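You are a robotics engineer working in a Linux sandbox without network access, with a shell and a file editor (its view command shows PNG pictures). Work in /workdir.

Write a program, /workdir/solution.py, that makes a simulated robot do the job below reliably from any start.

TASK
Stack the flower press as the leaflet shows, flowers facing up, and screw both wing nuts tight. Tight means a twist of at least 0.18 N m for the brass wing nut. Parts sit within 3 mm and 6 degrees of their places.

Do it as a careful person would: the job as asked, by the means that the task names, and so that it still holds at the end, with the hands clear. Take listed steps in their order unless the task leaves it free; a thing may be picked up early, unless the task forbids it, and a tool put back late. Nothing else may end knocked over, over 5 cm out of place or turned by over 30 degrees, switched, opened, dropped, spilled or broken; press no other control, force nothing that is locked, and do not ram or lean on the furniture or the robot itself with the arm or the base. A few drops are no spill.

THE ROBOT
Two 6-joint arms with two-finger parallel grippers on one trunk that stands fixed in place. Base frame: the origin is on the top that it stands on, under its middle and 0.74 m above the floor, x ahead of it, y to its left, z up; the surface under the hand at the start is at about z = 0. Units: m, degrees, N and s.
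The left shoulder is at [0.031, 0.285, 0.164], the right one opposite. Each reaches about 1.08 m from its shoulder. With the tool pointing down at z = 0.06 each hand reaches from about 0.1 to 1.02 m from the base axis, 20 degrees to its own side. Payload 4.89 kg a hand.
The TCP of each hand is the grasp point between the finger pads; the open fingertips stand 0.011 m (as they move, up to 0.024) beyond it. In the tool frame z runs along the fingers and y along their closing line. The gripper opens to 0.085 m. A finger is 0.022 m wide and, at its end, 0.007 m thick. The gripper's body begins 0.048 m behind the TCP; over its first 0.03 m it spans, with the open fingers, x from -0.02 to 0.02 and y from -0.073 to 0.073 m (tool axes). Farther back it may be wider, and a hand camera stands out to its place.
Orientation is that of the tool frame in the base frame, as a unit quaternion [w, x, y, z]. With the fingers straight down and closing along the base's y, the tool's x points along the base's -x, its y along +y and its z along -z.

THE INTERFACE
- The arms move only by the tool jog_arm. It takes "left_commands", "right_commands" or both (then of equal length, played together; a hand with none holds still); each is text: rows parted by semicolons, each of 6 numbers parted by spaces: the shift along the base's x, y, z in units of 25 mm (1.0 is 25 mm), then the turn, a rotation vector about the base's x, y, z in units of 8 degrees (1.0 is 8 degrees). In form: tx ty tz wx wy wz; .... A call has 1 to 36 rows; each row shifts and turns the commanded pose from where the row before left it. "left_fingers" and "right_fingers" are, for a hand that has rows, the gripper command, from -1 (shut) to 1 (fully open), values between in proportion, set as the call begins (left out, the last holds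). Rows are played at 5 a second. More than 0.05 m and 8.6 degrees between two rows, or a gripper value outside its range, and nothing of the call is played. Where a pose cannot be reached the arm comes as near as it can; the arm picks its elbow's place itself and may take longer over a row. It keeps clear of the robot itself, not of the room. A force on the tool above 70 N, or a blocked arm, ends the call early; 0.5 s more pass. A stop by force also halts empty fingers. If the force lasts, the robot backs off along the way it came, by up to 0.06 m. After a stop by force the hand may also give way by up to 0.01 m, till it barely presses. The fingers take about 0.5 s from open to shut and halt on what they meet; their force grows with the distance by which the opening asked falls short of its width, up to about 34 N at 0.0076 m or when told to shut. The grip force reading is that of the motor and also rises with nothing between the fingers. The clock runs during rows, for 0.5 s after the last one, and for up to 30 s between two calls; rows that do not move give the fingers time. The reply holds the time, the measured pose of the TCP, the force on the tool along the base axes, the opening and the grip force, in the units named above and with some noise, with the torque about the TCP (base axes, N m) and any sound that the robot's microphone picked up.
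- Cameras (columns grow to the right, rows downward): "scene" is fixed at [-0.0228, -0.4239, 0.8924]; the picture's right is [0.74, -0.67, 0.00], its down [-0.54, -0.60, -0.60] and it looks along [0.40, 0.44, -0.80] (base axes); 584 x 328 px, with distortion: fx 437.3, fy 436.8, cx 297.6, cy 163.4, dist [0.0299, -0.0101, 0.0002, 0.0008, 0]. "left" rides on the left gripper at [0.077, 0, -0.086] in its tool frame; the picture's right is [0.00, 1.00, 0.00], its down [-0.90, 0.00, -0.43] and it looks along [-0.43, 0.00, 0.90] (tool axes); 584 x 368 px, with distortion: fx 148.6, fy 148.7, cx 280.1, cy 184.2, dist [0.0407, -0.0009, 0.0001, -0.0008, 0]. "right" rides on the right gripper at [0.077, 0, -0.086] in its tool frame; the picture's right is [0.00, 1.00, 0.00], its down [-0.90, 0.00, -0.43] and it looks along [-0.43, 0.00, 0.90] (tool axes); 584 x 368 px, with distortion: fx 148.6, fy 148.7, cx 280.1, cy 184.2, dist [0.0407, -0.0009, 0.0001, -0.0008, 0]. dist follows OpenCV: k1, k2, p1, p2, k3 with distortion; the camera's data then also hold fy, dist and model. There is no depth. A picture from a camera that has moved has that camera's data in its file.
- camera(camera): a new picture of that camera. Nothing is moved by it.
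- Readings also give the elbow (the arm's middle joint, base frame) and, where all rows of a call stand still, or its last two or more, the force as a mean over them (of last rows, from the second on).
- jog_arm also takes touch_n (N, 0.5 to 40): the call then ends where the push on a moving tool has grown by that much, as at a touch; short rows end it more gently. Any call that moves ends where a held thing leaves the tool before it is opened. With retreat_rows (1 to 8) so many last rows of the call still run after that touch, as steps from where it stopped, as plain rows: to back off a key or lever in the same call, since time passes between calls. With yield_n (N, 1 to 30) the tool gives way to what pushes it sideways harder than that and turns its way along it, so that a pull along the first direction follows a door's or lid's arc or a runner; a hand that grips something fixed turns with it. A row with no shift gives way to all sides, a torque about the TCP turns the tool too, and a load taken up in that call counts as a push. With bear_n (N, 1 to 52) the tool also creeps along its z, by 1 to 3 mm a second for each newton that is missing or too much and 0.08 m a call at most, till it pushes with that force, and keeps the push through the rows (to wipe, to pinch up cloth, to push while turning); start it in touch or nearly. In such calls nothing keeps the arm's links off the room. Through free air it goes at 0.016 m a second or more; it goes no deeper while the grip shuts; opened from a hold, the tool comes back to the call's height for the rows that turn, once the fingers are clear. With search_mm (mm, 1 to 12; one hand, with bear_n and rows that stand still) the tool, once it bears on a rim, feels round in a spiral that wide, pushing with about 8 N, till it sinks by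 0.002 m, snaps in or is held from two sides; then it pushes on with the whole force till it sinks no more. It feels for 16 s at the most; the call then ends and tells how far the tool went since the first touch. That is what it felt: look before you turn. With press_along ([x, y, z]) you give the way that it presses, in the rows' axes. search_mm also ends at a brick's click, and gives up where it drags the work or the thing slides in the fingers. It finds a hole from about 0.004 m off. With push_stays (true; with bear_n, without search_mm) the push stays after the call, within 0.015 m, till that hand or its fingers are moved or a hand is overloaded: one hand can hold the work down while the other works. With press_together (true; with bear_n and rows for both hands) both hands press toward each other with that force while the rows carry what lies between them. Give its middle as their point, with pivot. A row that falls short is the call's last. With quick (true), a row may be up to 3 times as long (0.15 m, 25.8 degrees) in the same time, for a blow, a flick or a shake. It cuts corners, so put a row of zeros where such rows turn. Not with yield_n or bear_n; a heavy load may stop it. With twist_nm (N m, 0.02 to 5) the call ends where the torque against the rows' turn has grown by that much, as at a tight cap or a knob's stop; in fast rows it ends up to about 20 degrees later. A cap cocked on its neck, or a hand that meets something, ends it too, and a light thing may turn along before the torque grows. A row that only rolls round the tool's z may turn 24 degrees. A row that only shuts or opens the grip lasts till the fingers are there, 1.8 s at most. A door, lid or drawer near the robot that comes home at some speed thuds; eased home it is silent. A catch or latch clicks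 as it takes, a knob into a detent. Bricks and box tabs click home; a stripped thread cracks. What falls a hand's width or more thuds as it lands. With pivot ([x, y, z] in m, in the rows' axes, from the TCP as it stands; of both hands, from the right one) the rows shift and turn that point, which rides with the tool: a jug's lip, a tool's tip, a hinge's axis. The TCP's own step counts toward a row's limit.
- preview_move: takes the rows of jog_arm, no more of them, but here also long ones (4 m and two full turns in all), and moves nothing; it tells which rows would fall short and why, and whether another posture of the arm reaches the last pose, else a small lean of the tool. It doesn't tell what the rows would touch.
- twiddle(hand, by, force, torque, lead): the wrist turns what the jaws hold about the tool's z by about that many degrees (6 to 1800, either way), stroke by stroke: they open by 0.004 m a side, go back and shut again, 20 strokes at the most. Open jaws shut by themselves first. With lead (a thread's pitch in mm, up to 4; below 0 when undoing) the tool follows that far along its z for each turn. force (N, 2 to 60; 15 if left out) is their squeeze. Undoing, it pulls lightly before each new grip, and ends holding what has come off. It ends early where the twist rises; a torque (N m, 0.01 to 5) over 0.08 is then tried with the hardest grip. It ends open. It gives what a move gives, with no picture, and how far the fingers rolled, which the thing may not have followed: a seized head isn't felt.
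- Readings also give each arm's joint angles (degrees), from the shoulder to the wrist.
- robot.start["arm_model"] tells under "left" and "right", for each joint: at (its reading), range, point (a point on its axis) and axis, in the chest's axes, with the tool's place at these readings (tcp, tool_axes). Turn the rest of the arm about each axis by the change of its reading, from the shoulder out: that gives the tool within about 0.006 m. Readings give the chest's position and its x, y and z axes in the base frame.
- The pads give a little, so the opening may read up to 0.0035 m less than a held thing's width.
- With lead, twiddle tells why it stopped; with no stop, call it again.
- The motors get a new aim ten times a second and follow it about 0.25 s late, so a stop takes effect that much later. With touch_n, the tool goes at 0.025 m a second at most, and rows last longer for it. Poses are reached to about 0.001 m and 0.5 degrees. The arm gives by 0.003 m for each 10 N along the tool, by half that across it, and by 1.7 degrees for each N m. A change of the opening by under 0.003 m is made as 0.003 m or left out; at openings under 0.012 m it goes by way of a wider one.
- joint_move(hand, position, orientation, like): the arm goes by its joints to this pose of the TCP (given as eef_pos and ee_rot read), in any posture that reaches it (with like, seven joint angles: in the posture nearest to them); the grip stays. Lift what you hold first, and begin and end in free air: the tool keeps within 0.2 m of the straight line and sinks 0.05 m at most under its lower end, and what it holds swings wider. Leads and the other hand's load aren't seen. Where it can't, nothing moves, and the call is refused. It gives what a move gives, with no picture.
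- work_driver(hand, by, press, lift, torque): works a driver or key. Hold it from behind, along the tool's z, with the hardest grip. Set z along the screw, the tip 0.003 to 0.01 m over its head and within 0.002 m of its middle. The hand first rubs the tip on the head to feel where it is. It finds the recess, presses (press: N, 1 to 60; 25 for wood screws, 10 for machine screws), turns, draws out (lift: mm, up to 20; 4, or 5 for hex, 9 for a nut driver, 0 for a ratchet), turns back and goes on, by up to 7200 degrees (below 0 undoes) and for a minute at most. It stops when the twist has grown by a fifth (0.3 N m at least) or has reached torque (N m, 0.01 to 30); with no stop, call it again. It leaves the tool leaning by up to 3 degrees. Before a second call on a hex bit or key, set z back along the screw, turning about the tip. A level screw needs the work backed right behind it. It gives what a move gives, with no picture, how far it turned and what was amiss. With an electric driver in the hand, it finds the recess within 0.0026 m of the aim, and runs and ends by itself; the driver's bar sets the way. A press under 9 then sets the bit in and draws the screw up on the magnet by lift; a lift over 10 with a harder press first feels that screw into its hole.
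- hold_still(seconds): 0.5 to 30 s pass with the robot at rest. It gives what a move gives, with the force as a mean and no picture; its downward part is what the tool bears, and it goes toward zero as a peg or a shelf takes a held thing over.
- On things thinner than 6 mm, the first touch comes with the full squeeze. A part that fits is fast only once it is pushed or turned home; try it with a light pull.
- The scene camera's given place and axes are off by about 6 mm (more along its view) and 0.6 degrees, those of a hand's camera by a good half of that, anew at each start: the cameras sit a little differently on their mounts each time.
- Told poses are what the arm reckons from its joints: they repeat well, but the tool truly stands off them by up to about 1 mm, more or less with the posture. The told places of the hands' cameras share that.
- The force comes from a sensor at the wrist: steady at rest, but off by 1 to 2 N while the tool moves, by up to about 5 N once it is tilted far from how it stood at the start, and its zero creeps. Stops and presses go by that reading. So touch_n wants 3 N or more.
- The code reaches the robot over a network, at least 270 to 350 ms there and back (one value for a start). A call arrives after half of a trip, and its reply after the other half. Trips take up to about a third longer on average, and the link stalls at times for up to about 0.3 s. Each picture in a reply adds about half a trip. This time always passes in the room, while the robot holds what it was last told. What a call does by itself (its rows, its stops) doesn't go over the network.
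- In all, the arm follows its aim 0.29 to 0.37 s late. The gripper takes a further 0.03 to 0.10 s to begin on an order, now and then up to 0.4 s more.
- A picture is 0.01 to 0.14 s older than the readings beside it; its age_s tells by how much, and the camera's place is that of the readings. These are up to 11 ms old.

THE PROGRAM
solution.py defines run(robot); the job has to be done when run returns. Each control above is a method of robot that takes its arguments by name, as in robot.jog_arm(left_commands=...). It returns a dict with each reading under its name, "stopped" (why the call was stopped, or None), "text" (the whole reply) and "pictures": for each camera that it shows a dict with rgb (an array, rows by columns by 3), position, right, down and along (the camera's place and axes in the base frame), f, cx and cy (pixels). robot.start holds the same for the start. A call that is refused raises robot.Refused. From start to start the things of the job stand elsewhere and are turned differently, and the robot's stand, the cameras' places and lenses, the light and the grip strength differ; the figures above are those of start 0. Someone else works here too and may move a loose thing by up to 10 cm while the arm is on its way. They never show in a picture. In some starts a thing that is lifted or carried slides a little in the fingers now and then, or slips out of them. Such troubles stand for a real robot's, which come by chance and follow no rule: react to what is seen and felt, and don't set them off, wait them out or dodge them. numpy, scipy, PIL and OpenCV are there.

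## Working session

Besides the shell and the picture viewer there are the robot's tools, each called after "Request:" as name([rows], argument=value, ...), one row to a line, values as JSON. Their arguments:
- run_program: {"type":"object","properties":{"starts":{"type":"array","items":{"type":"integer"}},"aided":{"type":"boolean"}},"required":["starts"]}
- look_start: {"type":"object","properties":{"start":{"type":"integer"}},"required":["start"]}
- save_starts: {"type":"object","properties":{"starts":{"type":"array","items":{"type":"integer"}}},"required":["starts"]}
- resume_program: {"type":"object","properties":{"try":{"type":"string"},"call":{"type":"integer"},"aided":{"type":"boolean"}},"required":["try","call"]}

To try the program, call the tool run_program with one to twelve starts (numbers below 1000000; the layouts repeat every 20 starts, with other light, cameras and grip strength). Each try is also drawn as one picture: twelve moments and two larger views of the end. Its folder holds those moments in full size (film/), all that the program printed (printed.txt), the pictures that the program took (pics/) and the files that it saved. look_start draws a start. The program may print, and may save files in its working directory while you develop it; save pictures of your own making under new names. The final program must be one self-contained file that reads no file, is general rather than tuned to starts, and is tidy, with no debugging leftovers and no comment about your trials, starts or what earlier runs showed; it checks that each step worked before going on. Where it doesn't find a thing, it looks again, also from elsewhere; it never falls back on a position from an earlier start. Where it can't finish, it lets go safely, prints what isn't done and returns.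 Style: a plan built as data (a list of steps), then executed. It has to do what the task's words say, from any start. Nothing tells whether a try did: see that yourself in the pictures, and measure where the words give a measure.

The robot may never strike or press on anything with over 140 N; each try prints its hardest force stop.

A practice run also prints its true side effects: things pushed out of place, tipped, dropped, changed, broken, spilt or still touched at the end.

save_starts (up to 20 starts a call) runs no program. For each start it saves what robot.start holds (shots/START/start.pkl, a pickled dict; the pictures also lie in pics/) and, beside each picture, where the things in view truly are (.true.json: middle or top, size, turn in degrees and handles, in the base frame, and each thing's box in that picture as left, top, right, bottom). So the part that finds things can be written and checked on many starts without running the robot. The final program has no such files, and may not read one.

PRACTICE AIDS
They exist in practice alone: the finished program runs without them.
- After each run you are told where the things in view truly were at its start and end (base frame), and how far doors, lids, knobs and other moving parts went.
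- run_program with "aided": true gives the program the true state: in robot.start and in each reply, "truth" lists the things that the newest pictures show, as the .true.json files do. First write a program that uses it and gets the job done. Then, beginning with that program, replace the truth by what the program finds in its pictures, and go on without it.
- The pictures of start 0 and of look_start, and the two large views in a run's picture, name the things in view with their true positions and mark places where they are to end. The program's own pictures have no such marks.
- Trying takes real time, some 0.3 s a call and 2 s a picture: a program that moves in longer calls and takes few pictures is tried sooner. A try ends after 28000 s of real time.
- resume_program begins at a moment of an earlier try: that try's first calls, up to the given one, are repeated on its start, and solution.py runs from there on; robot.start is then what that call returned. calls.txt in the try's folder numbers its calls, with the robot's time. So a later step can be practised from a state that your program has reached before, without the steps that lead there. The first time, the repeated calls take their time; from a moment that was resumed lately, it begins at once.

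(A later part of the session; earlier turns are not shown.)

```bash
cd /workdir; cat dev/p2b_nut.py; cat dev/p3b_bench.py
```

```text
def nut_bodies():
    """The wing nut as three convex bodies: x runs along its wings, z up from its seat."""
    boss = [[*(BOSS_RADIUS * turn(Z, angle)[:2, 0]), z]
            for angle in range(0, 360, 20) for z in (0, BOSS_HEIGHT)]
    wings = [[[side * x, y * WING_THICKNESS / 2, z] for x, z in WING_OUTLINE for y in (-1, 1)]
             for side in (-1, 1)]
    return [np.array(body) for body in (boss, *wings)]


NUT_BODIES = nut_bodies()
NUT_POINTS = np.vstack(NUT_BODIES)
NUT_MIDDLE = 8.5 * MM * Z


def brassiness(rgb):
    """About 0.2 on brass and 0 on wood and on anything grey."""
    red, green, blue = np.moveaxis(rgb, -1, 0)
    return (2 * green - red - blue) / (rgb.mean(axis=-1) + 15)


class Patch:
    """What a view shows of the surroundings of a point, in cells of a millimetre. It leaves out
    the bench's taller blocks: these may hide a nut, and the yellow pad's edge looks like brass."""

    HALF = 32

    def __init__(self, view, centre, bench):
        self.eye = view.camera().p
        self.depth = np.linalg.norm(centre - self.eye)
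        along = unit(centre - self.eye)
        right = unit(np.cross(view.camera().R[:, 1], along))
        self.axes = np.column_stack([right, np.cross(along, right), along])
        steps = np.arange(-self.HALF, self.HALF + 1.0)
        self.cells = np.stack(np.meshgrid(steps, steps), -1)
        self.points = centre + MM * self.cells @ self.axes[:, :2].T
        blocked, pixels = np.zeros(view.rgb.shape[:2], np.float32), view.project(self.points)
        for pose, size in bench.blocks.values():
            if pose.p[2] > centre[2] + 14 * MM:
                view.paint(blocked, 1, pose, size, pose.p[2] - centre[2] - 8 * MM)
        self.seen = view.sees(self.points) & (view.sample(pixels, blocked) < 0.1)
        brass = brassiness(view.sample(pixels, view.balanced())) * self.seen
        full = max(np.sort(brass, axis=None)[-150], 0.12)
        self.brass = np.clip((brass / full - 0.25) / 0.6, 0, 1)

    def project(self, points):
        local = (points - self.eye) @ self.axes
        return local[..., :2] / local[..., 2:] * self.depth / MM

    def blob_ray(self):
        """The direction to the middle of the nearest sizeable brass blob, or None."""
        mask = cv2.morphologyEx(np.uint8(self.brass > 0.5), cv2.MORPH_CLOSE, np.ones((3, 3)))
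        _, _, stats, middles = cv2.connectedComponentsWithStats(mask)
        blobs = [middle - self.HALF for middle, area in zip(middles[1:], stats[1:, 4]) if area > 90]
        if not blobs:
            return None
        nearest = min(blobs, key=np.linalg.norm)
        return unit(self.axes @ [*(nearest * MM), self.depth])

    def hulls(self, pose):
        return [cv2.convexHull(np.float32(self.project(pose.to_world(body))))[:, 0]
                for body in NUT_BODIES]

    def overlap(self, pose):
        """How much the nut's silhouette and the brass near it have in common, from 0 to 1."""
        drawn = np.zeros(self.brass.shape, np.uint8)
        for hull in self.hulls(pose):
            cv2.fillConvexPoly(drawn, np.int32(np.round(hull + self.HALF)), 1)
        drawn *= self.seen
        near = cv2.dilate(drawn, np.ones((11, 11)))
        common = np.sum(drawn * self.brass)
        return common / max(drawn.sum() + np.sum(near * self.brass) - common, 100)

    def misfit(self, pose, swell, blur):
        """The blurred silhouette, swollen by so many cells, less the brass that is seen."""
        distance = np.full(self.brass.shape, np.inf)
        for hull in self.hulls(pose):
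            hull = hull.astype(float)
            sides = unit(np.roll(hull, -1, axis=0) - hull)
            normals = np.column_stack([sides[:, 1], -sides[:, 0]])
            outside = self.cells @ normals.T - np.sum(normals * hull, axis=1)
            distance = np.minimum(distance, outside.max(axis=-1))
        return (0.5 - 0.5 * np.tanh((distance - swell) / blur) - self.brass)[self.seen]


def fit_nut(patches, pose, slack):
    """Fits the nut's silhouette to the patches. Slack is the expected error of each of the
    pose's six numbers. Returns the pose and its mean overlap with the brass that is seen."""
    slack = np.array([*slack, 0.3])
    middle = Pose(pose.to_world(NUT_MIDDLE), pose.R)

    def moved(state):
        return middle.nudged((state * slack)[:6]) @ Pose(-NUT_MIDDLE)

    def misfit(state, blur):
        trial, swell = moved(state - 1), (state[6] - 1) * slack[6]
        parts = [patch.misfit(trial, swell, blur) for patch in patches]
        return np.concatenate(parts + [0.5 * (state - 1)])

    state = np.ones(7)
    for blur in (2.5, 1.2):
        state = least_squares(misfit, state, args=(blur,), loss="soft_l1", f_scale=0.4,
                              diff_step=0.01, max_nfev=8).x
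    pose = moved(state - 1)
    return pose, np.mean([patch.overlap(pose) for patch in patches])


def nut_orientations():
    """Orientations that cover every way a wing nut can lie, about 20 degrees apart."""
    for tilt in np.linspace(0, 180, 9):
        count = max(1, round(18 * math.sin(math.radians(tilt))))
        for yaw in np.arange(count) * 360 / count:
            for spin in range(0, 180, 18):
                yield turn(Z, yaw) @ turn(X, tilt) @ turn(Z, spin)


NUT_ORIENTATIONS = list(nut_orientations())


def find_nut(views, guess, bench):
    """The pose and the overlap of a nut near a point, from views in different directions."""
    for _ in range(2):
        patches = [Patch(view, guess, bench) for view in views]
        rays = [(patch.eye, patch.blob_ray()) for patch in patches]
        rays = [(eye, np.eye(3) - np.outer(ray, ray)) for eye, ray in rays if ray is not None]
        if len(rays) < 2:
            return None, 0.0
        guess = np.linalg.solve(sum(across for _, across in rays) + 0.001 * np.eye(3),
                                sum(across @ eye for eye, across in rays) + 0.001 * guess)
    patches = [Patch(view, guess, bench) for view in views]
    trials = [Pose(guess, orientation) @ Pose(-NUT_MIDDLE) for orientation in NUT_ORIENTATIONS]
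    trials.sort(key=lambda pose: -sum(patch.overlap(pose) for patch in patches))
    starts = []
    for pose in trials[:40]:
        if len(starts) < 3 and all(nut_angle(pose, other) > 40 for other in starts):
            starts.append(pose)
    slack = (4 * MM, 4 * MM, 4 * MM, 0.3, 0.3, 0.3)
    return max((fit_nut(patches, pose, slack) for pose in starts), key=lambda fit: fit[1])


def nut_angle(one, other):
    """The angle between two orientations of the nut, whose wings are alike."""
    return min(np.linalg.norm(to_rotvec(one.R.T @ other.R @ turn(Z, spin))) for spin in (0, 180))


@functools.lru_cache(maxsize=None)
def hand_points(opening):
    """Points on the outside of the hand, in its tool frame."""
    tip, inner = tip_reach(opening) / MM, opening / 2 / MM
    slices = [(tip - back, (-half, half), (inner, inner + thick), spacing)
              for back, half, thick, spacing in ((0, 11, 7, 6), (18, 11, 9, 12), (30, 14, 18, 15),
                                                 (45, 20, 28, 15))]
    slices += [(-48, (-20, 20), (0, 64 + inner / 4.7), 15), (-55, (-50, -28), (0, 25), 25),
               (-72, (60, 98), (0, 22), 20), (-150, (-45, 45), (0, 45), 45),
               (-242, (-60, 60), (0, 60), 60)]

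    def spread(low, high, spacing):
        return np.linspace(low, high, 1 + math.ceil((high - low) / spacing))

    return MM * np.array([[x, side * y, z] for z, xs, ys, spacing in slices for side in (-1, 1)
                          for x in spread(*xs, spacing) for y in spread(*ys, spacing)])


PUSH_GAP = 16 * MM  # between the middle of the shut fingers and what they are about to push


class Bench:
    """What stands on the table, as level blocks and the leaning leaflet behind them."""

    def __init__(self, base):
        ahead = wrap(base.yaw - 90, 180)
        self.board = flat_pose(*base.p[:2], BOARD_TOP, ahead) @ Pose(BASE_SETBACK * X)
        self.edge = self.board.at_height(0) @ Pose(BOARD_SIZE[0] / 2 * X)
        self.leaflet = self.edge
        self.blocks = {"board": (self.board, BOARD_SIZE)}

    def mark_nuts(self, spots):
        """Replaces the blocks that stand for loose nuts."""
        for k in range(4):
            self.blocks.pop(("nut", k), None)
        for k, spot in enumerate(spots[:4]):
            self.blocks["nut", k] = Pose(spot + 8 * MM * Z), (30 * MM, 30 * MM)

    def height(self, points, margin=0.0):
        """The height of what lies under the points, with every block grown by the margin."""
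        top = np.maximum(self.leaflet.to_local(points)[..., 0] + margin, 0) / LEAFLET_SLOPE
        for pose, size in self.blocks.values():
            local = np.abs(pose.to_local(points))
            inside = (local[..., 0] < size[0] / 2 + margin) & (local[..., 1] < size[1] / 2 + margin)
            top = np.maximum(top, inside * pose.p[2])
        return top

    def clearance(self, points, margin=0.0):
        return points[..., 2] - self.height(points, margin)

    def hides(self, points, eye):
        """Which points cannot be seen from a place."""
        rays = unit(eye - points)
        return np.any([self.clearance(points + distance * rays) < 0
                       for distance in np.arange(10, 110, 14) * MM], axis=0)

    def fitted(self, grasp):
        """A grasp, held back so far that the fingertips are clear. None if that is more than it
        can spare, or if the rest of the hand has no room."""
        points = np.vstack([hand_points(grasp.opening), hand_points(grasp.width)])
        is_tip = points[:, 2] > 10 * MM

        def clear(part, backs):
            trials = grasp.pose.to_world(part - np.reshape(backs, (-1, 1, 1)) * Z)
            return self.clearance(trials, 1.2 * MM).min(axis=1) > 0

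        if not clear(points, grasp.spare):
            return None
        backs = np.linspace(0, grasp.spare, 20)
        back = backs[np.argmax(clear(points[is_tip], backs))]
        if not clear(points[~is_tip], (back - MM, back + 15 * MM)).all():
            return None
        return replace(grasp, pose=grasp.pose.advanced(-back), grounded=back > 0,
                       cost=grasp.cost + 5 * max(1.5 - (grasp.spare - back) / MM, 0))

    def pushes(self, body, yaw, distance):
        """Places behind a body's points from which the shut fingers can push it along their
        closing line, as grasps. Those that lead to a free part of the board come first."""
        options = []
        for angle, aside, side in itertools.product(
                range(0, 360, 45), (0, -8, 8, -16, 16), (-90, 90)):
            frame = flat_pose(*body.mean(axis=0)[:2], 0, yaw + angle) @ Pose(aside * MM * Y)
            local, way = frame.to_local(body), distance * frame.R[:, 0]
            ahead = local[np.abs(local[:, 1]) < 8 * MM]
            if len(ahead):
                rear = ahead[ahead[:, 0] < ahead[:, 0].min() + 10 * MM, 2]
                start = local[np.abs(local[:, 1]) < 22 * MM, 0].min() - PUSH_GAP
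                pose = frame @ downward(start, 0, rear.min() + tip_reach(0), side)
                blocked = min(self.clearance(body + k * way, -MM).min() for k in (0.3, 0.6, 1))
                crowded = np.abs(self.height(body + way, 25 * MM) - BOARD_TOP).mean()
                cost = (crowded - 3 * min(blocked, 0) + 0.3 * abs(aside) * MM) / MM
                options.append(Grasp(pose, 0, 0, max(np.ptp(rear) - 4 * MM, 0), cost))
        return sorted(options, key=lambda option: option.cost)

    def on_leaflet(self, pose):
        """Whether a plate seen at a pose would have to be one of the leaflet's drawings."""
        return self.leaflet.to_local(pose.p)[0] > -15 * MM

    def off_leaflet(self, pose):
        """The nearest pose at which the hand may turn freely."""
        beyond = self.leaflet.to_local(pose.p)[0] + 40 * MM
        return pose.shifted(-max(beyond, 0) * self.leaflet.R[:, 0])

    def settled(self, nut):
        """A measured nut's pose, corrected for the way it has to rest on what is under it."""
        for rest, near in ((0, 10), (90, 14), (120, 8)):
            if abs(nut.tilt - rest) < near:
                middle = Pose(nut.to_world(NUT_MIDDLE),
                              turn(np.cross(Z, nut.R[:, 2]), rest - nut.tilt) @ nut.R)
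                nut = middle @ Pose(-NUT_MIDDLE)
        gap = self.clearance(nut.to_world(NUT_POINTS), -1.5 * MM).min()
        return nut.shifted(-gap * Z) if abs(gap) < 3.5 * MM else nut


@dataclass
class Grasp:
    """A pose at which to shut the jaws from an opening on a thing of some width."""
    pose: Pose
    width: float
    opening: float
    spare: float  # how far the hand may stay behind the pose
    cost: float
    square: bool = False  # a plate that is held so can be stacked
    grounded: bool = False  # the fingertips reach down to what the thing lies on

    def resembles(self, other):
        apart = self.pose.inverse() @ other.pose
        return np.linalg.norm(apart.p[:2]) < 2 * MM and np.linalg.norm(to_rotvec(apart.R)) < 6


@dataclass
class NutGrip:
    """A way to hold the nut, in millimetres in its frame. The pads have to reach past each
    contact by the least cover, and if they can by the full one. They may stand beside the
    centre by the leeway."""
    axis: np.ndarray
    width: float
    centre: tuple
    contacts: list
    least: float
    full: float
    leeway: float
    cost: float


BY_BOSS = NutGrip(Y, 15.0, (0, 0, 7.5), [(0, 7.5)], 3, 5, leeway=6, cost=0)
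BY_WING_TIPS = NutGrip(X, 34.6, (0, 0, 13.5), [(-17.3, 16.45), (17.3, 16.45)], 1.2, 6,
                       leeway=6, cost=2)
BY_ENDS = NutGrip(Z, 18.6, (0, 0, 9.3), [(-11, 18.5), (11, 18.5)], 1.2, 5, leeway=7, cost=1)
BY_ONE_WING = [NutGrip(Y, 3.5, (side * 12, 0, 14), [(side * 12, 15)], 1, 4, leeway=5, cost=3)
               for side in (-1, 1)]
BY_CORNERS = [NutGrip(unit([side, 0, 1]), 18.6, (0, 0, 10),
                      [(-side * 14.85, 5), (side * 15.55, 18.6)], 1.2, 5, leeway=4, cost=6)
              for side in (-1, 1)]
NUT_GRIPS = BY_BOSS, BY_WING_TIPS, BY_ENDS, *BY_ONE_WING, *BY_CORNERS
PITCHES = -24, -16, -8, -4, 0, 4, 8, 16, 24
MOST_LEAN = 72.0  # of the tool, when it sets a nut down
MOST_TOTTER = 27.0  # from this tilt a nut still falls onto its seat


def can_stand_up(axis):
    """Whether a nut with this axis in the tool frame can be set down on its seat."""
    lean = angle_between(axis, -Z)
    return lean < 35 or (lean < MOST_LEAN + MOST_TOTTER and abs(heading(axis)) < 25)


def squared_up(held, line, middle):
    """A thing's pose in the tool frame, once the jaws have centred a point of it and turned a
    line of it to their closing line."""
    line = held.R @ line
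    line = line * np.sign(line[1])
    axes = turn(np.cross(line, Y), angle_between(line, Y)) @ held.R
    return Pose(held.to_world(middle) * [1, 0, 1], axes) @ Pose(-middle)


def pinch(pose, body, contacts, least, full, width, cost):
    """The grasp along a pose's axes that has a body's points in the middle between the pads.
    These reach past each contact by the full cover, and have to by the least."""
    depth = pose.to_local(contacts)[..., 2].min(axis=1).max() + full
    points = pose.to_local(body)
    span = points[points[:, 2] < depth + MM, 1]
    place = np.array([0, (span.max() + span.min()) / 2, depth - tip_reach(width)])
    return Grasp(pose @ Pose(place), width, round(np.ptp(span) + 10 * MM, 3), full - least, cost)


def nut_grasps(nut):
    """Grasps on a nut from above, best first."""
    options = []
    for grip, side, swivel, pitch, bank in itertools.product(
            NUT_GRIPS, (-1, 1), range(-16, 17, 8), PITCHES, range(-20, 21, 4)):
        line = side * nut.R @ grip.axis
        askew = abs(math.degrees(math.asin(np.clip(line[2], -1, 1))) - bank)
        if askew <= 20:
            axes = turn(Z, heading(line) - 90 + swivel) @ turn(X, bank) @ turn(Y, pitch) @ DOWN
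            cost = grip.cost + 0.1 * abs(pitch) + 0.3 * max(abs(bank) - 4, 0) + 0.2 * abs(swivel)
            cost += 0.05 * askew + 0.2 * max(askew - 15, 0)
            cost += 0 if can_stand_up(nut.R[:, 2] @ axes) else 5
            options += [(cost + share ** 2, grip, axes, share) for share in (0, -0.7, 0.7, -1, 1)]
    for cost, grip, axes, share in sorted(options, key=lambda option: option[0]):
        centre = nut.to_world(np.array(grip.centre) * MM)
        pose = Pose(centre, axes) @ Pose(share * grip.leeway * MM * X)
        faces = [[[x, y * WING_THICKNESS / 2 / MM, z] for y in (-1, 1)] for x, z in grip.contacts]
        yield pinch(pose, nut.to_world(NUT_POINTS), nut.to_world(np.array(faces) * MM),
                    grip.least * MM, grip.full * MM, grip.width * MM, cost)


def plate_grasps(pose, thickness):
    """Grasps on a plate, best first: across its width or, if it leans steeply, by its faces.
    The slant runs from 0, along the plate's normal, to 90, down its slope."""
    high = 1 if pose.R[2, 1] > 0 else -1
    ahead = 0 if abs(wrap(pose.yaw - 60)) < 90 else 180
    section = np.array([[[0, y, z] for z in (0, -thickness)]
                        for y in np.linspace(high, -high, 14) * PLATE_WIDTH / 2])
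    grasps = []
    for offset, flip, pitch, slant in itertools.product(
            (0, 20, -20, 40, -40, 60, -60, 76, -76), (0, 180), (0, 20, -20),
            (0, 10, 20, 30, 60, 75, 90)):
        axes = turn(X, -high * slant) @ turn(Z, ahead + flip) @ turn(Y, pitch) @ DOWN
        tool, cut = pose @ Pose(offset * MM * X, axes), pose.to_world(section + offset * MM * X)
        lean, askew = 180 - tool.tilt, min(slant, 90 - slant)
        square = abs(offset) <= 40 and pitch == slant == 0
        cost = 0.1 * (abs(offset) + abs(pitch) + lean) + 0.2 * askew + bool(flip)
        cost += 0 if square else 15
        body = cut.reshape(-1, 3)
        if slant < 45:
            width = np.ptp(tool.to_local(body)[:, 1])
            grasp = pinch(tool, body, cut[[0, -1]], 3 * MM, thickness - 1.5 * MM, width, cost)
        else:
            grasp = pinch(tool, body, cut[:1], 12 * MM, 22 * MM, thickness, cost)
            grasp.opening += 6 * MM
        if lean < 52:
            grasps.append(replace(grasp, square=square))
    return sorted(grasps, key=lambda grasp: grasp.cost)


def plate_points(thickness):
    xs, ys = np.linspace(-0.5, 0.5, 25) * PLATE_LENGTH, np.linspace(-0.5, 0.5, 9) * PLATE_WIDTH
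    return np.array(list(itertools.product(xs, ys, (0, -thickness))))


def touchdowns(home, thickness):
    """Poses in which a plate has one long edge on the risers under a place, the flattest first."""
    for roll, side, yaw in itertools.product(range(0, 80, 10), (-1, 1), (0, 180)):
        edge = np.array([0, side * PLATE_WIDTH / 2, -thickness])
        place = edge * Y * (0.7 if roll else 1)
        yield (home.at_height(RISER_TOP) @ Pose(np.zeros(3), turn(Z, yaw))
               @ Pose(place, turn(X, -side * roll)) @ Pose(-edge))
```

```bash
cd /workdir; cat dev/p2_vision.py; cat dev/p3_hand.py
```

```text
class View:
    """A picture of a hand's camera, tied to the tool pose at which it was taken."""

    def __init__(self, picture, tcp, opening, mount):
        self.rgb = picture["rgb"].astype(np.float32)
        self.size = np.array(self.rgb.shape[1::-1])
        self.focal = np.array([picture["f"], picture.get("fy", picture["f"])])
        self.centre = np.array([picture["cx"], picture["cy"]])
        self.dist = np.array(picture.get("dist", np.zeros(5)), float)
        axes = np.column_stack([picture["right"], picture["down"], picture["along"]])
        self.tool = Pose(np.array(tcp), Rotation.from_matrix(axes @ CAMERA_AXES.T).as_matrix())
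        self.opening = opening
        self.mount = mount

    def camera(self, mount=None):
        mount = self.mount if mount is None else mount
        return self.tool @ Pose(CAMERA_PLACE, CAMERA_AXES).nudged(mount)

    def project(self, points, mount=None):
        local = self.camera(mount).to_local(points)
        depth = np.maximum(local[..., 2], 1e-3)
        x, y = np.clip(local[..., 0] / depth, -3, 3), np.clip(local[..., 1] / depth, -3, 3)
        k1, k2, p1, p2, k3 = self.dist
        r2 = x * x + y * y
        radial = 1 + r2 * (k1 + r2 * (k2 + r2 * k3))
        u = x * radial + 2 * p1 * x * y + p2 * (r2 + 2 * x * x)
        v = y * radial + 2 * p2 * x * y + p1 * (r2 + 2 * y * y)
        return np.stack([u, v], -1) * self.focal + self.centre

    def sample(self, pixels, image=None):
        """Interpolated values at an array of rows by columns by 2 pixel places."""
        image = self.rgb if image is None else image
        return cv2.remap(image, pixels.astype(np.float32), None, cv2.INTER_CUBIC,
                         borderMode=cv2.BORDER_REPLICATE)

    def balanced(self):
        """The picture without its colour cast: most of what it shows is grey or white."""
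        colours = self.rgb[: self.size[1] * 2 // 3 : 2, ::2].reshape(-1, 3)
        colours = tint(colours[(colours.min(axis=1) > 45) & (colours.max(axis=1) < 250)])[:, :2]
        cast = np.zeros(2)
        for spread in (0.25, 0.15, 0.08, 0.08):
            near = np.linalg.norm(colours - cast, axis=1) < spread
            cast = np.median(colours[near], axis=0) if near.any() else cast
        gains = np.exp([-cast[0], 0, cast[1]])
        return np.minimum(self.rgb * gains / gains.min(), 255).astype(np.float32)

    def paint(self, image, value, pose, size, depth=0.0):
        """Sets the pixels of an image that show a block, given by the pose of its upper face."""
        steps = np.linspace(-0.5, 0.5, 9)
        grid = itertools.product(steps * size[0], steps * size[1], (0, -depth))
        points = pose.to_world(list(grid))
        pixels = self.project(points[self.camera().to_local(points)[:, 2] > 0.02])
        if len(pixels):
            cv2.fillConvexPoly(image, cv2.convexHull(np.int32(pixels.round())), value)

    def facing(self, pose):
        """The cosine of the angle at which the camera looks onto a face."""
        return unit(self.camera().p - pose.p) @ pose.R[:, 2]

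    def sees(self, points, border=4):
        """Which points lie inside the picture and are not hidden by the hand itself."""
        pixels = self.project(points)
        seen = np.all((pixels > border) & (pixels < self.size - 1 - border), axis=-1)
        seen &= self.camera().to_local(points)[..., 2] > 0.01
        eye = CAMERA_PLACE + self.mount[:3]
        rays = self.tool.to_local(points) - eye
        tip, inner = tip_reach(self.opening) + 3 * MM, self.opening / 2 - 3 * MM
        for x, front in ((20 * MM, -15 * MM), (12 * MM, tip), (0, tip), (-12 * MM, tip)):
            share = (x - eye[0]) / np.minimum(rays[..., 0], -1e-9)
            side = np.abs(eye[1] + share * rays[..., 1])
            ahead = eye[2] + share * rays[..., 2]
            outer = inner + 18 * MM + np.clip(tip - 20 * MM - ahead, 0, 40 * MM)
            fingers = (ahead < front) & (side > inner) & (side < outer)
            body = (ahead < -32 * MM) & (side < outer)
            seen &= ~((share < 1) & (fingers | body))
        return seen


def other_face(pose, thickness):
    return pose @ Pose(-thickness * Z, turn(X, 180))


def plate_outline():
    """Points on the edges of a plate's upper face, with the directions that lead off it."""
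    points, outward = [], []
    for sign in (-1, 1):
        for x in np.linspace(-0.47, 0.47, 28) * PLATE_LENGTH:
            points.append([x, sign * PLATE_WIDTH / 2, 0])
            outward.append(sign * Y)
        for y in np.linspace(-0.42, 0.42, 12) * PLATE_WIDTH:
            points.append([sign * PLATE_LENGTH / 2, y, 0])
            outward.append(sign * X)
        for angle in range(0, 360, 30):
            radial = turn(Z, angle) @ X
            points.append(sign * HOLE_OFFSET * X + HOLE_RADIUS * radial)
            outward.append(-radial)
    return np.array(points), np.array(outward)


OUTLINE, OUTWARD = plate_outline()
ON_HOLE = np.abs(OUTLINE[:, 1]) < HOLE_RADIUS * 1.01
ON_HOLE &= np.abs(OUTLINE[:, 0]) < HOLE_OFFSET + HOLE_RADIUS * 1.01
EDGE_BIAS = 0.2  # pixels by which blur may make a bright face look larger or smaller
CLOSE_REACHES = 4 * MM, 1.5 * MM, MM


@dataclass
class Edges:
    """Where a view shows points of a plate's outline, measured across the edge."""
    view: View
    points: np.ndarray
    pixels: np.ndarray
    normals: np.ndarray
    expected: int

    def misfit(self, pose, mount=None):
        drawn = self.view.project(pose.to_world(self.points), mount)
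        return np.sum((drawn - self.pixels) * self.normals, axis=1)


def find_edges(view, pose, thickness, reach, use=True, solid=False):
    """Looks up to reach metres either way for the first colour step off the plate's face. For a
    solid colour, where the flanks look like the face, it takes the nearest step off the body."""
    points, outward = pose.to_world(OUTLINE), OUTWARD @ pose.R.T
    pixels = view.project(points)
    along = unit(view.project(points + MM * np.cross(pose.R[:, 2], outward)) - pixels)
    across = view.project(points + MM * outward) - pixels
    normals = unit(across - along * np.sum(across * along, axis=1, keepdims=True))
    scale = np.sum(across * normals, axis=1) / MM
    flank = np.sum((view.project(points - thickness * pose.R[:, 2]) - pixels) * normals, axis=1)
    points -= np.outer(solid & ~ON_HOLE & (flank > 0), thickness * pose.R[:, 2])
    pixels = view.project(points)
    usable = use & view.sees(points) & view.sees(points + 2 * MM * outward) & (scale > 200)
    usable &= view.facing(pose) > 0.25
    if reach < 2 * MM:
        distinct = solid | (flank < 0.3) | (flank > 3.5)
        usable &= np.where(ON_HOLE, scale * HOLE_RADIUS > 2.2, distinct)
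    else:
        usable &= ~ON_HOLE
    steps = np.arange(-16, 16.01, 0.25)
    line = pixels[:, None] + steps[:, None] * normals[:, None]
    spread = np.where(ON_HOLE, 0.3, 1.0)[:, None, None] * along[:, None]
    profile = sum(view.sample(line + k * spread) for k in (-1, 0, 1)) / 3
    profile = cv2.GaussianBlur(profile, (15, 1), 2.0)
    slope = np.linalg.norm(np.gradient(profile, steps, axis=1), axis=2)
    window = np.abs(steps) <= np.clip(reach * scale, 1.5, 14)[:, None]
    peak = np.zeros_like(window)
    peak[:, 1:-1] = (slope[:, 1:-1] >= slope[:, :-2]) & (slope[:, 1:-1] > slope[:, 2:])
    strongest = np.max(slope * window, axis=1, keepdims=True)
    peak &= window & (slope > np.maximum(6.0, 0.45 * strongest))
    index = np.flatnonzero(usable & peak.any(axis=1))
    at = np.argmin(np.where(peak[index], np.abs(steps) if solid else steps, np.inf), axis=1)
    before, top, after = (slope[index, at + k] for k in (-1, 0, 1))
    offset = steps[at] + 0.125 * (before - after) / (before - 2 * top + after)
    found = pixels[index] + offset[:, None] * normals[index]
    return Edges(view, pose.to_local(points[index]), found, normals[index], int(usable.sum()))


def fit_plate(views, pose, thickness, slack, reaches=(12 * MM, *CLOSE_REACHES), **options):
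    """Fits a plate's upper face to the views. Slack is the expected error of each of the
    pose's six numbers. Returns the pose and the share of its outline that the views confirm."""
    state, slack = np.zeros(7), np.array([*slack, EDGE_BIAS])
    for reach in reaches:
        edges = [find_edges(view, pose.nudged((state * slack)[:6]), thickness, reach, **options)
                 for view in views]

        def misfit(share):
            step = share * slack
            moved = pose.nudged(step[:6])
            return np.concatenate([e.misfit(moved) + step[6] for e in edges] + [0.3 * share])

        blur = 1.0 if reach > 2 * MM else 0.3
        fit = least_squares(misfit, state, loss="cauchy", f_scale=blur)
        state = fit.x
    confirmed = np.sum(np.abs(fit.fun[:-7]) < 0.6)
    return pose.nudged((state * slack)[:6]), confirmed / max(sum(e.expected for e in edges), 30)


def calibrate(views, plates, mount):
    """Finds how the camera really sits on the hand, from level plates (pose, thickness) seen in
    many views. Changes mount in place and returns the plates' poses and the median misfit."""
    poses = [pose for pose, _ in plates]
    units = np.array([MM, MM, MM, 0.01, 0.01, 0.01])
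    for reach in (8 * MM, *CLOSE_REACHES):
        edges = [(k, find_edges(view, pose, plates[k][1], reach))
                 for k, pose in enumerate(poses) for view in views]
        edges = [(k, e) for k, e in edges if len(e.points) > 8]

        def moved(state):
            return [pose.nudged(units * [x, y, 0, 0, 0, yaw])
                    for pose, (x, y, yaw) in zip(poses, state[7:].reshape(-1, 3))]

        def misfit(state):
            now, trial = moved(state), mount + state[:6] * units
            return np.concatenate([e.misfit(now[k], trial) + state[6] for k, e in edges]
                                  + [0.01 * state])

        fit = least_squares(misfit, np.zeros(7 + 3 * len(poses)), loss="cauchy",
                            f_scale=1.0 if reach > 2 * MM else 0.3)
        mount += fit.x[:6] * units
        poses = moved(fit.x)
    return poses, float(np.median(np.abs(fit.fun)))


def tint(rgb):
    """A colour's log ratios red over green and green over blue, and its log brightness."""
    logs = np.log(np.maximum(rgb, 0) + 3)
    return np.stack([logs[..., 0] - logs[..., 1], logs[..., 1] - logs[..., 2], logs.mean(-1)], -1)


def tint_distance(rgb, colour):
    """How far colours are from a tint, of which a bright picture may clip some channels."""
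    shades = np.exp([colour[0], 0, -colour[1]])
    weakest = np.argmin(shades)
    exposure = np.minimum(rgb[..., weakest] / shades[weakest], 300 / shades.max())
    expected = np.minimum(exposure[..., None] * shades + 3 * (shades - 1), 255)
    return np.linalg.norm((tint(rgb) - tint(expected))[..., :2], axis=-1)


class Map:
    """The work area as seen from above, pieced together from views. It shows the level z, or,
    given a bench, the surface that far above the bench."""

    CELL = 2 * MM

    def __init__(self, views, z, bench=None):
        xs, ys = (np.arange(a, b, self.CELL) for a, b in zip(*WORK_AREA))
        self.points = np.stack([*np.meshgrid(xs, ys, indexing="ij"),
                                np.full((len(xs), len(ys)), z)], -1)
        if bench:
            self.points[..., 2] += bench.height(self.points)
        self.rgb = np.zeros(self.points.shape, np.float32)
        steepest = np.zeros(self.points.shape[:2])
        for view in views:
            steep = unit(view.camera().p - self.points)[..., 2] * view.sees(self.points)
            if bench:
                steep *= ~bench.hides(self.points, view.camera().p)
            better = steep > steepest
            self.rgb[better] = view.sample(view.project(self.points), view.balanced())[better]
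            steepest = np.maximum(steep, steepest)
        self.seen = steepest > 0.4

    def brass_spots(self):
        """The middles of brass blobs of about a wing nut's size, the plainest first. Wood whose
        red is clipped would look like brass, so that red is made good."""
        red, green, blue = np.moveaxis(self.rgb, -1, 0)
        red = np.where(red > 245, np.maximum(red, green * math.exp(BROWN[0])), red)
        brass = cv2.blur(brassiness(np.dstack([red, green, blue])) * self.seen, (3, 3))
        count, labels = cv2.connectedComponents(np.uint8(brass > 0.06))
        blobs = [labels == label for label in range(1, count)]
        blobs = [blob for blob in blobs if 100 < blob.sum() * (self.CELL / MM) ** 2 < 1800]
        blobs.sort(key=lambda blob: -np.sum(brass[blob] ** 2))
        log("   blobs", [np.sum(brass[blob] ** 2) for blob in blobs])
        return [np.median(self.points[blob], axis=0) for blob in blobs]

    def likeness(self, colour):
        """How much each cell looks like a plate of this tint; a white one has to be bright."""
        distance = tint_distance(self.rgb, colour)
        if colour == WHITE.tint:
            whiteness = 2 * tint(self.rgb)[..., 2] - 10 * np.maximum(distance - 0.06, 0)
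            return np.maximum(whiteness, np.percentile(whiteness[self.seen], 30))
        return np.exp(-0.5 * (distance / (0.05 + 0.12 * np.linalg.norm(colour))) ** 2)

    def plates(self, colour, count):
        """The poses of the best plate-shaped patches of a tint, best first."""
        likeness = self.likeness(colour).astype(np.float32)
        likeness[~self.seen] = np.median(likeness[self.seen])
        rows, columns = likeness.shape
        side = int(math.hypot(rows, columns))
        length, width = (int(size / self.CELL) for size in (PLATE_LENGTH, PLATE_WIDTH))
        best, yaws = np.zeros_like(likeness), np.zeros_like(likeness)
        for yaw in range(0, 180, 5):
            warp = cv2.getRotationMatrix2D((columns / 2, rows / 2), 90 - yaw, 1)
            warp[:, 2] += (side - columns) / 2, (side - rows) / 2
            turned = cv2.warpAffine(likeness, warp, (side, side), borderMode=cv2.BORDER_REPLICATE)
            inside = cv2.blur(turned, (length - 5, width - 5))
            flanks, ends = cv2.blur(turned, (length - 5, 3)), cv2.blur(turned, (3, width - 5))
            around = [np.roll(flanks, k * (width // 2 + 4), 0) for k in (-1, 1)]
            around += [np.roll(ends, k * (length // 2 + 7), 1) for k in (-1, 1)]
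            score = inside - (np.max(around, 0) + np.mean(around, 0)) / 2
            score = cv2.warpAffine(score, warp, (columns, rows), flags=cv2.WARP_INVERSE_MAP)
            yaws[score > best] = yaw
            best = np.maximum(best, score)
        best *= self.seen
        found = []
        while len(found) < count and best.max() > 0.2:
            cell = np.unravel_index(np.argmax(best), best.shape)
            found.append(flat_pose(*self.points[cell], yaws[cell]))
            away = np.abs(found[-1].to_local(self.points))
            best[(away[..., 0] < 0.8 * PLATE_LENGTH) & (away[..., 1] < 0.8 * PLATE_WIDTH)] = 0
        return found


def face_of(view, pose):
    """The colour of a plate's face, and whether its middle strip carries a print. Unlike a
    shadow or the wood's grain, a print changes in sharp steps along the plate."""
    spots = [[[x, y, 0] for x in np.linspace(-40, 40, 41)] for y in (-21, -9, -5, 0, 5, 9, 21)]
    points = pose.to_world(np.array(spots) * MM)
    colours, seen = view.sample(view.project(points), view.balanced()), view.sees(points)
    pairs = seen[1:-1, 3:] & seen[1:-1, :-3]
    if pairs.sum() < 50:
        return None, False
    steps = np.abs(tint(colours[1:-1, 3:]) - tint(colours[1:-1, :-3]))[pairs] / [0.1, 0.15, 0.25]
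    log("      print", np.mean(steps.max(axis=1) > 1))
    return np.median(colours[seen], axis=0), np.mean(steps.max(axis=1) > 1) > 0.1


def bolt_tip(view, guess):
    """The middle of a steel bolt's tip that is seen from straight above, against the wood."""
    steps = np.linspace(-7, 7, 57) * MM
    offsets = np.stack([*np.meshgrid(steps, steps), np.zeros((57, 57))], -1)
    radius = np.linalg.norm(offsets, axis=-1)
    for _ in range(4):
        rgb = view.sample(view.project(guess + offsets), view.balanced())
        warmth = rgb[..., 0] - rgb[..., 2]
        wood = np.median(warmth[(radius > 6 * MM) & (radius < 7 * MM)])
        steel = np.clip((0.8 - warmth / max(wood, 10)) / 0.6, 0, 1) * (radius < 6 * MM)
        if not 12 < steel.sum() * (steps[1] - steps[0]) ** 2 / MM ** 2 < 60:
            return None
        guess = guess + np.tensordot(steel, offsets, 2) / steel.sum()
    return guess


def find_leaflet(views, edge):
    """The foot line of the leaflet behind the board's edge: where the views agree on its print."""
    across, up = np.meshgrid(np.linspace(-0.2, 0.2, 140), np.linspace(0.005, 0.2, 70))
    face = np.stack([up * LEAFLET_SLOPE, across, up], -1)
    greys = [view.rgb.mean(axis=-1) for view in views]
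    seen = np.array([view.sees(edge.to_world(face + 30 * MM * X)) for view in views])

    def agreement(foot):
        images = [view.sample(view.project(foot.to_world(face)), grey)
                  for view, grey in zip(views, greys)]
        prints = seen * [cv2.GaussianBlur(image, (0, 0), 0.8) - cv2.GaussianBlur(image, (0, 0), 4)
                         for image in images]
        squares = np.sum(prints ** 2, axis=0)
        return np.sum(prints.sum(axis=0) ** 2 - squares) / np.sum(squares * (seen.sum(axis=0) - 1))

    foot = edge @ Pose(36 * MM * X)
    for count, gap, yaw in ((12, 3 * MM, 2.0), (3, MM, 0.7), (2, 0.4 * MM, 0.3)):
        foot = max((foot @ flat_pose(i * gap, 0, 0, k * yaw)
                    for i in range(-count, count + 1) for k in range(-2, 3)), key=agreement)
    log("leaflet", edge.to_local(foot.p), foot.yaw, agreement(foot))
    return foot if agreement(foot) > 0.4 else edge
class Trouble(Exception):
    """A step did not go as planned."""


def downward(x, y, z, yaw=0.0):
    """A tool pose with the fingers straight down; the camera looks in the direction of yaw."""
    return Pose(np.array([x, y, z], float), turn(Z, yaw) @ DOWN)


def lean_and_yaw(orientation):
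    """Splits a tool orientation into a lean (rotation vector, radians) and a yaw before it."""
    back = -orientation[:, 2]
    lean = unit(np.cross(Z, back)) * math.acos(np.clip(back[2], -1, 1))
    return lean, heading(-from_rotvec(-lean) @ orientation[:, 0])


class Hand:
    """One arm with its gripper and its camera."""

    SHIFT_UNIT, TURN_UNIT, MOST_ROWS = 25 * MM, 8.0, 36
    WRIST_RANGE = 168.0

    def __init__(self, robot, side):
        self.robot, self.side = robot, side
        self.mount = np.zeros(6)
        self.asked = FULL_OPENING
        self.foot = np.array(robot.start["arm_model"][side]["point"][0][:2])
        self.read(robot.start)

    def read(self, reply):
        w, x, y, z = reply[f"{self.side}_ee_rot"]
        self.pose = Pose(np.array(reply[f"{self.side}_eef_pos"]),
                         Rotation.from_quat([x, y, z, w]).as_matrix())
        self.force = np.array(reply[f"{self.side}_force"])
        self.torque = np.array(reply[f"{self.side}_torque"])
        self.opening = reply[f"{self.side}_grip_width"]
        self.stopped = reply["stopped"]

    def rows(self, steps):
        scale = [self.SHIFT_UNIT] * 3 + [self.TURN_UNIT] * 3
        return ";".join(" ".join(f"{v:.4f}" for v in step / scale) for step in np.array(steps))

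    def jog(self, steps, opening=None, **options):
        """Plays steps (shift in m, turn in degrees). Returns whether all of them were played."""
        if opening is not None:
            self.asked = float(np.clip(opening, 0, FULL_OPENING))
            options[f"{self.side}_fingers"] = 2 * self.asked / FULL_OPENING - 1
        for first in range(0, len(steps), self.MOST_ROWS):
            options[f"{self.side}_commands"] = self.rows(steps[first:first + self.MOST_ROWS])
            self.read(self.robot.jog_arm(**options))
            if self.stopped and "left the tool" in self.stopped:
                raise Trouble("the part slipped out of the fingers")
            if self.stopped:
                return False
        return True

    def free_yaw(self, point):
        """The yaw at which the wrist stands in the middle of its range, at a point."""
        reach = point[:2] - self.foot
        offset = math.degrees(math.asin(min(0.127 / np.linalg.norm(reach), 1)))
        return heading(reach) + (offset if self.side == "left" else -offset)

    def can_roll_to(self, pose):
        return abs(wrap(lean_and_yaw(pose.R)[1] - self.free_yaw(pose.p))) < self.WRIST_RANGE

    def can_reach(self, *targets):
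        """Whether the arm could go through the targets without falling short."""
        rows = self.rows(self.route(targets, stride=0.2, twist=30))
        reply = self.robot.preview_move(**{f"{self.side}_commands": rows})
        log("   preview", reply["text"][:200])
        return "fall short" not in reply["text"]

    def route(self, targets, stride, twist=8.4):
        """Steps along straight lines through the targets, never rolling the wrist past its end."""
        steps, here = [], self.pose
        for target in targets:
            ends = []
            for pose in (here, target):
                lean, yaw = lean_and_yaw(pose.R)
                middle = self.free_yaw(pose.p)
                ends.append(np.array([*pose.p, *lean, middle + wrap(yaw - middle)]))
            change = ends[1] - ends[0]
            if target is not targets[-1] and np.abs(change).max() < 1e-6:
                continue
            swing = math.degrees(np.linalg.norm(change[3:6])) + abs(change[6])
            count = max(1, math.ceil(np.linalg.norm(change[:3]) / stride), math.ceil(swing / twist))
            for k in range(1, count + 1):
                state = ends[0] + change * k / count
                pose = Pose(state[:3], from_rotvec(state[3:6]) @ turn(Z, state[6]) @ DOWN)
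                steps.append([*(pose.p - here.p), *to_rotvec(pose.R @ here.R.T)])
                here = pose
            if count > 1 and target is not targets[-1]:
                steps.append(np.zeros(6))
        return steps

    def move(self, *targets, stride=35 * MM, **options):
        """Goes through the targets; raises if the hand is stopped or falls short."""
        for way in (targets, targets[-1:]):
            if not self.jog(self.route(way, stride), **options):
                raise Trouble(f"the hand was stopped: {self.stopped}")
            miss = np.linalg.norm(self.pose.p - targets[-1].p)
            if not 5 * MM < miss < 25 * MM:
                break
        if miss > 8 * MM:
            raise Trouble("the hand cannot reach its aim")

    def settle(self, target, within=0.25 * MM):
        """Takes out what is left of the way to a pose in free air."""
        for _ in range(4):
            shift, twist = target.p - self.pose.p, to_rotvec(target.R @ self.pose.R.T)
            if np.linalg.norm(shift) < within and np.linalg.norm(twist) < 0.25:
                return
            self.jog(self.route([target], 10 * MM) + [np.zeros(6)])

    def shift(self, way, stride=20 * MM, **options):
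        """Shifts the commanded pose. Returns whether the whole way was gone."""
        count = max(1, math.ceil(np.linalg.norm(way) / stride))
        return self.jog([[*(np.array(way) / count), 0, 0, 0]] * count, **options)

    def feel(self, way, force=4):
        """Creeps along a way until it touches something. Returns whether it did."""
        return not self.shift(way, stride=3 * MM, touch_n=force)

    def roll(self, degrees, sink=0.0, stride=8.0, **options):
        """Turns about the vertical while sinking. Returns whether the whole turn was made."""
        count = max(1, math.ceil(abs(degrees) / stride))
        return self.jog([np.array([0, 0, -sink, 0, 0, degrees]) / count] * count, **options)

    @property
    def yaw(self):
        """The yaw of a downward hand, counted on from the middle of the wrist's range."""
        middle = self.free_yaw(self.pose.p)
        return middle + wrap(lean_and_yaw(self.pose.R)[1] - middle)

    def grip(self, opening):
        self.jog([np.zeros(6)], opening)

    @property
    def holds(self):
        return self.opening > self.asked + 1.5 * MM

    def rest(self):
        """Stands still for a moment, which gives steady force readings."""
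        self.jog([np.zeros(6)] * 2)

    def look(self):
        picture = self.robot.camera(camera=self.side)["pictures"][self.side]
        return View(picture, self.pose.p, self.opening, self.mount)

    def over(self, point, height, yaw):
        """The downward pose that puts the camera straight above a point."""
        pose = downward(point[0], point[1], height, yaw)
        return pose.shifted(-(pose.R @ (CAMERA_PLACE + self.mount[:3])) * [1, 1, 0])
```

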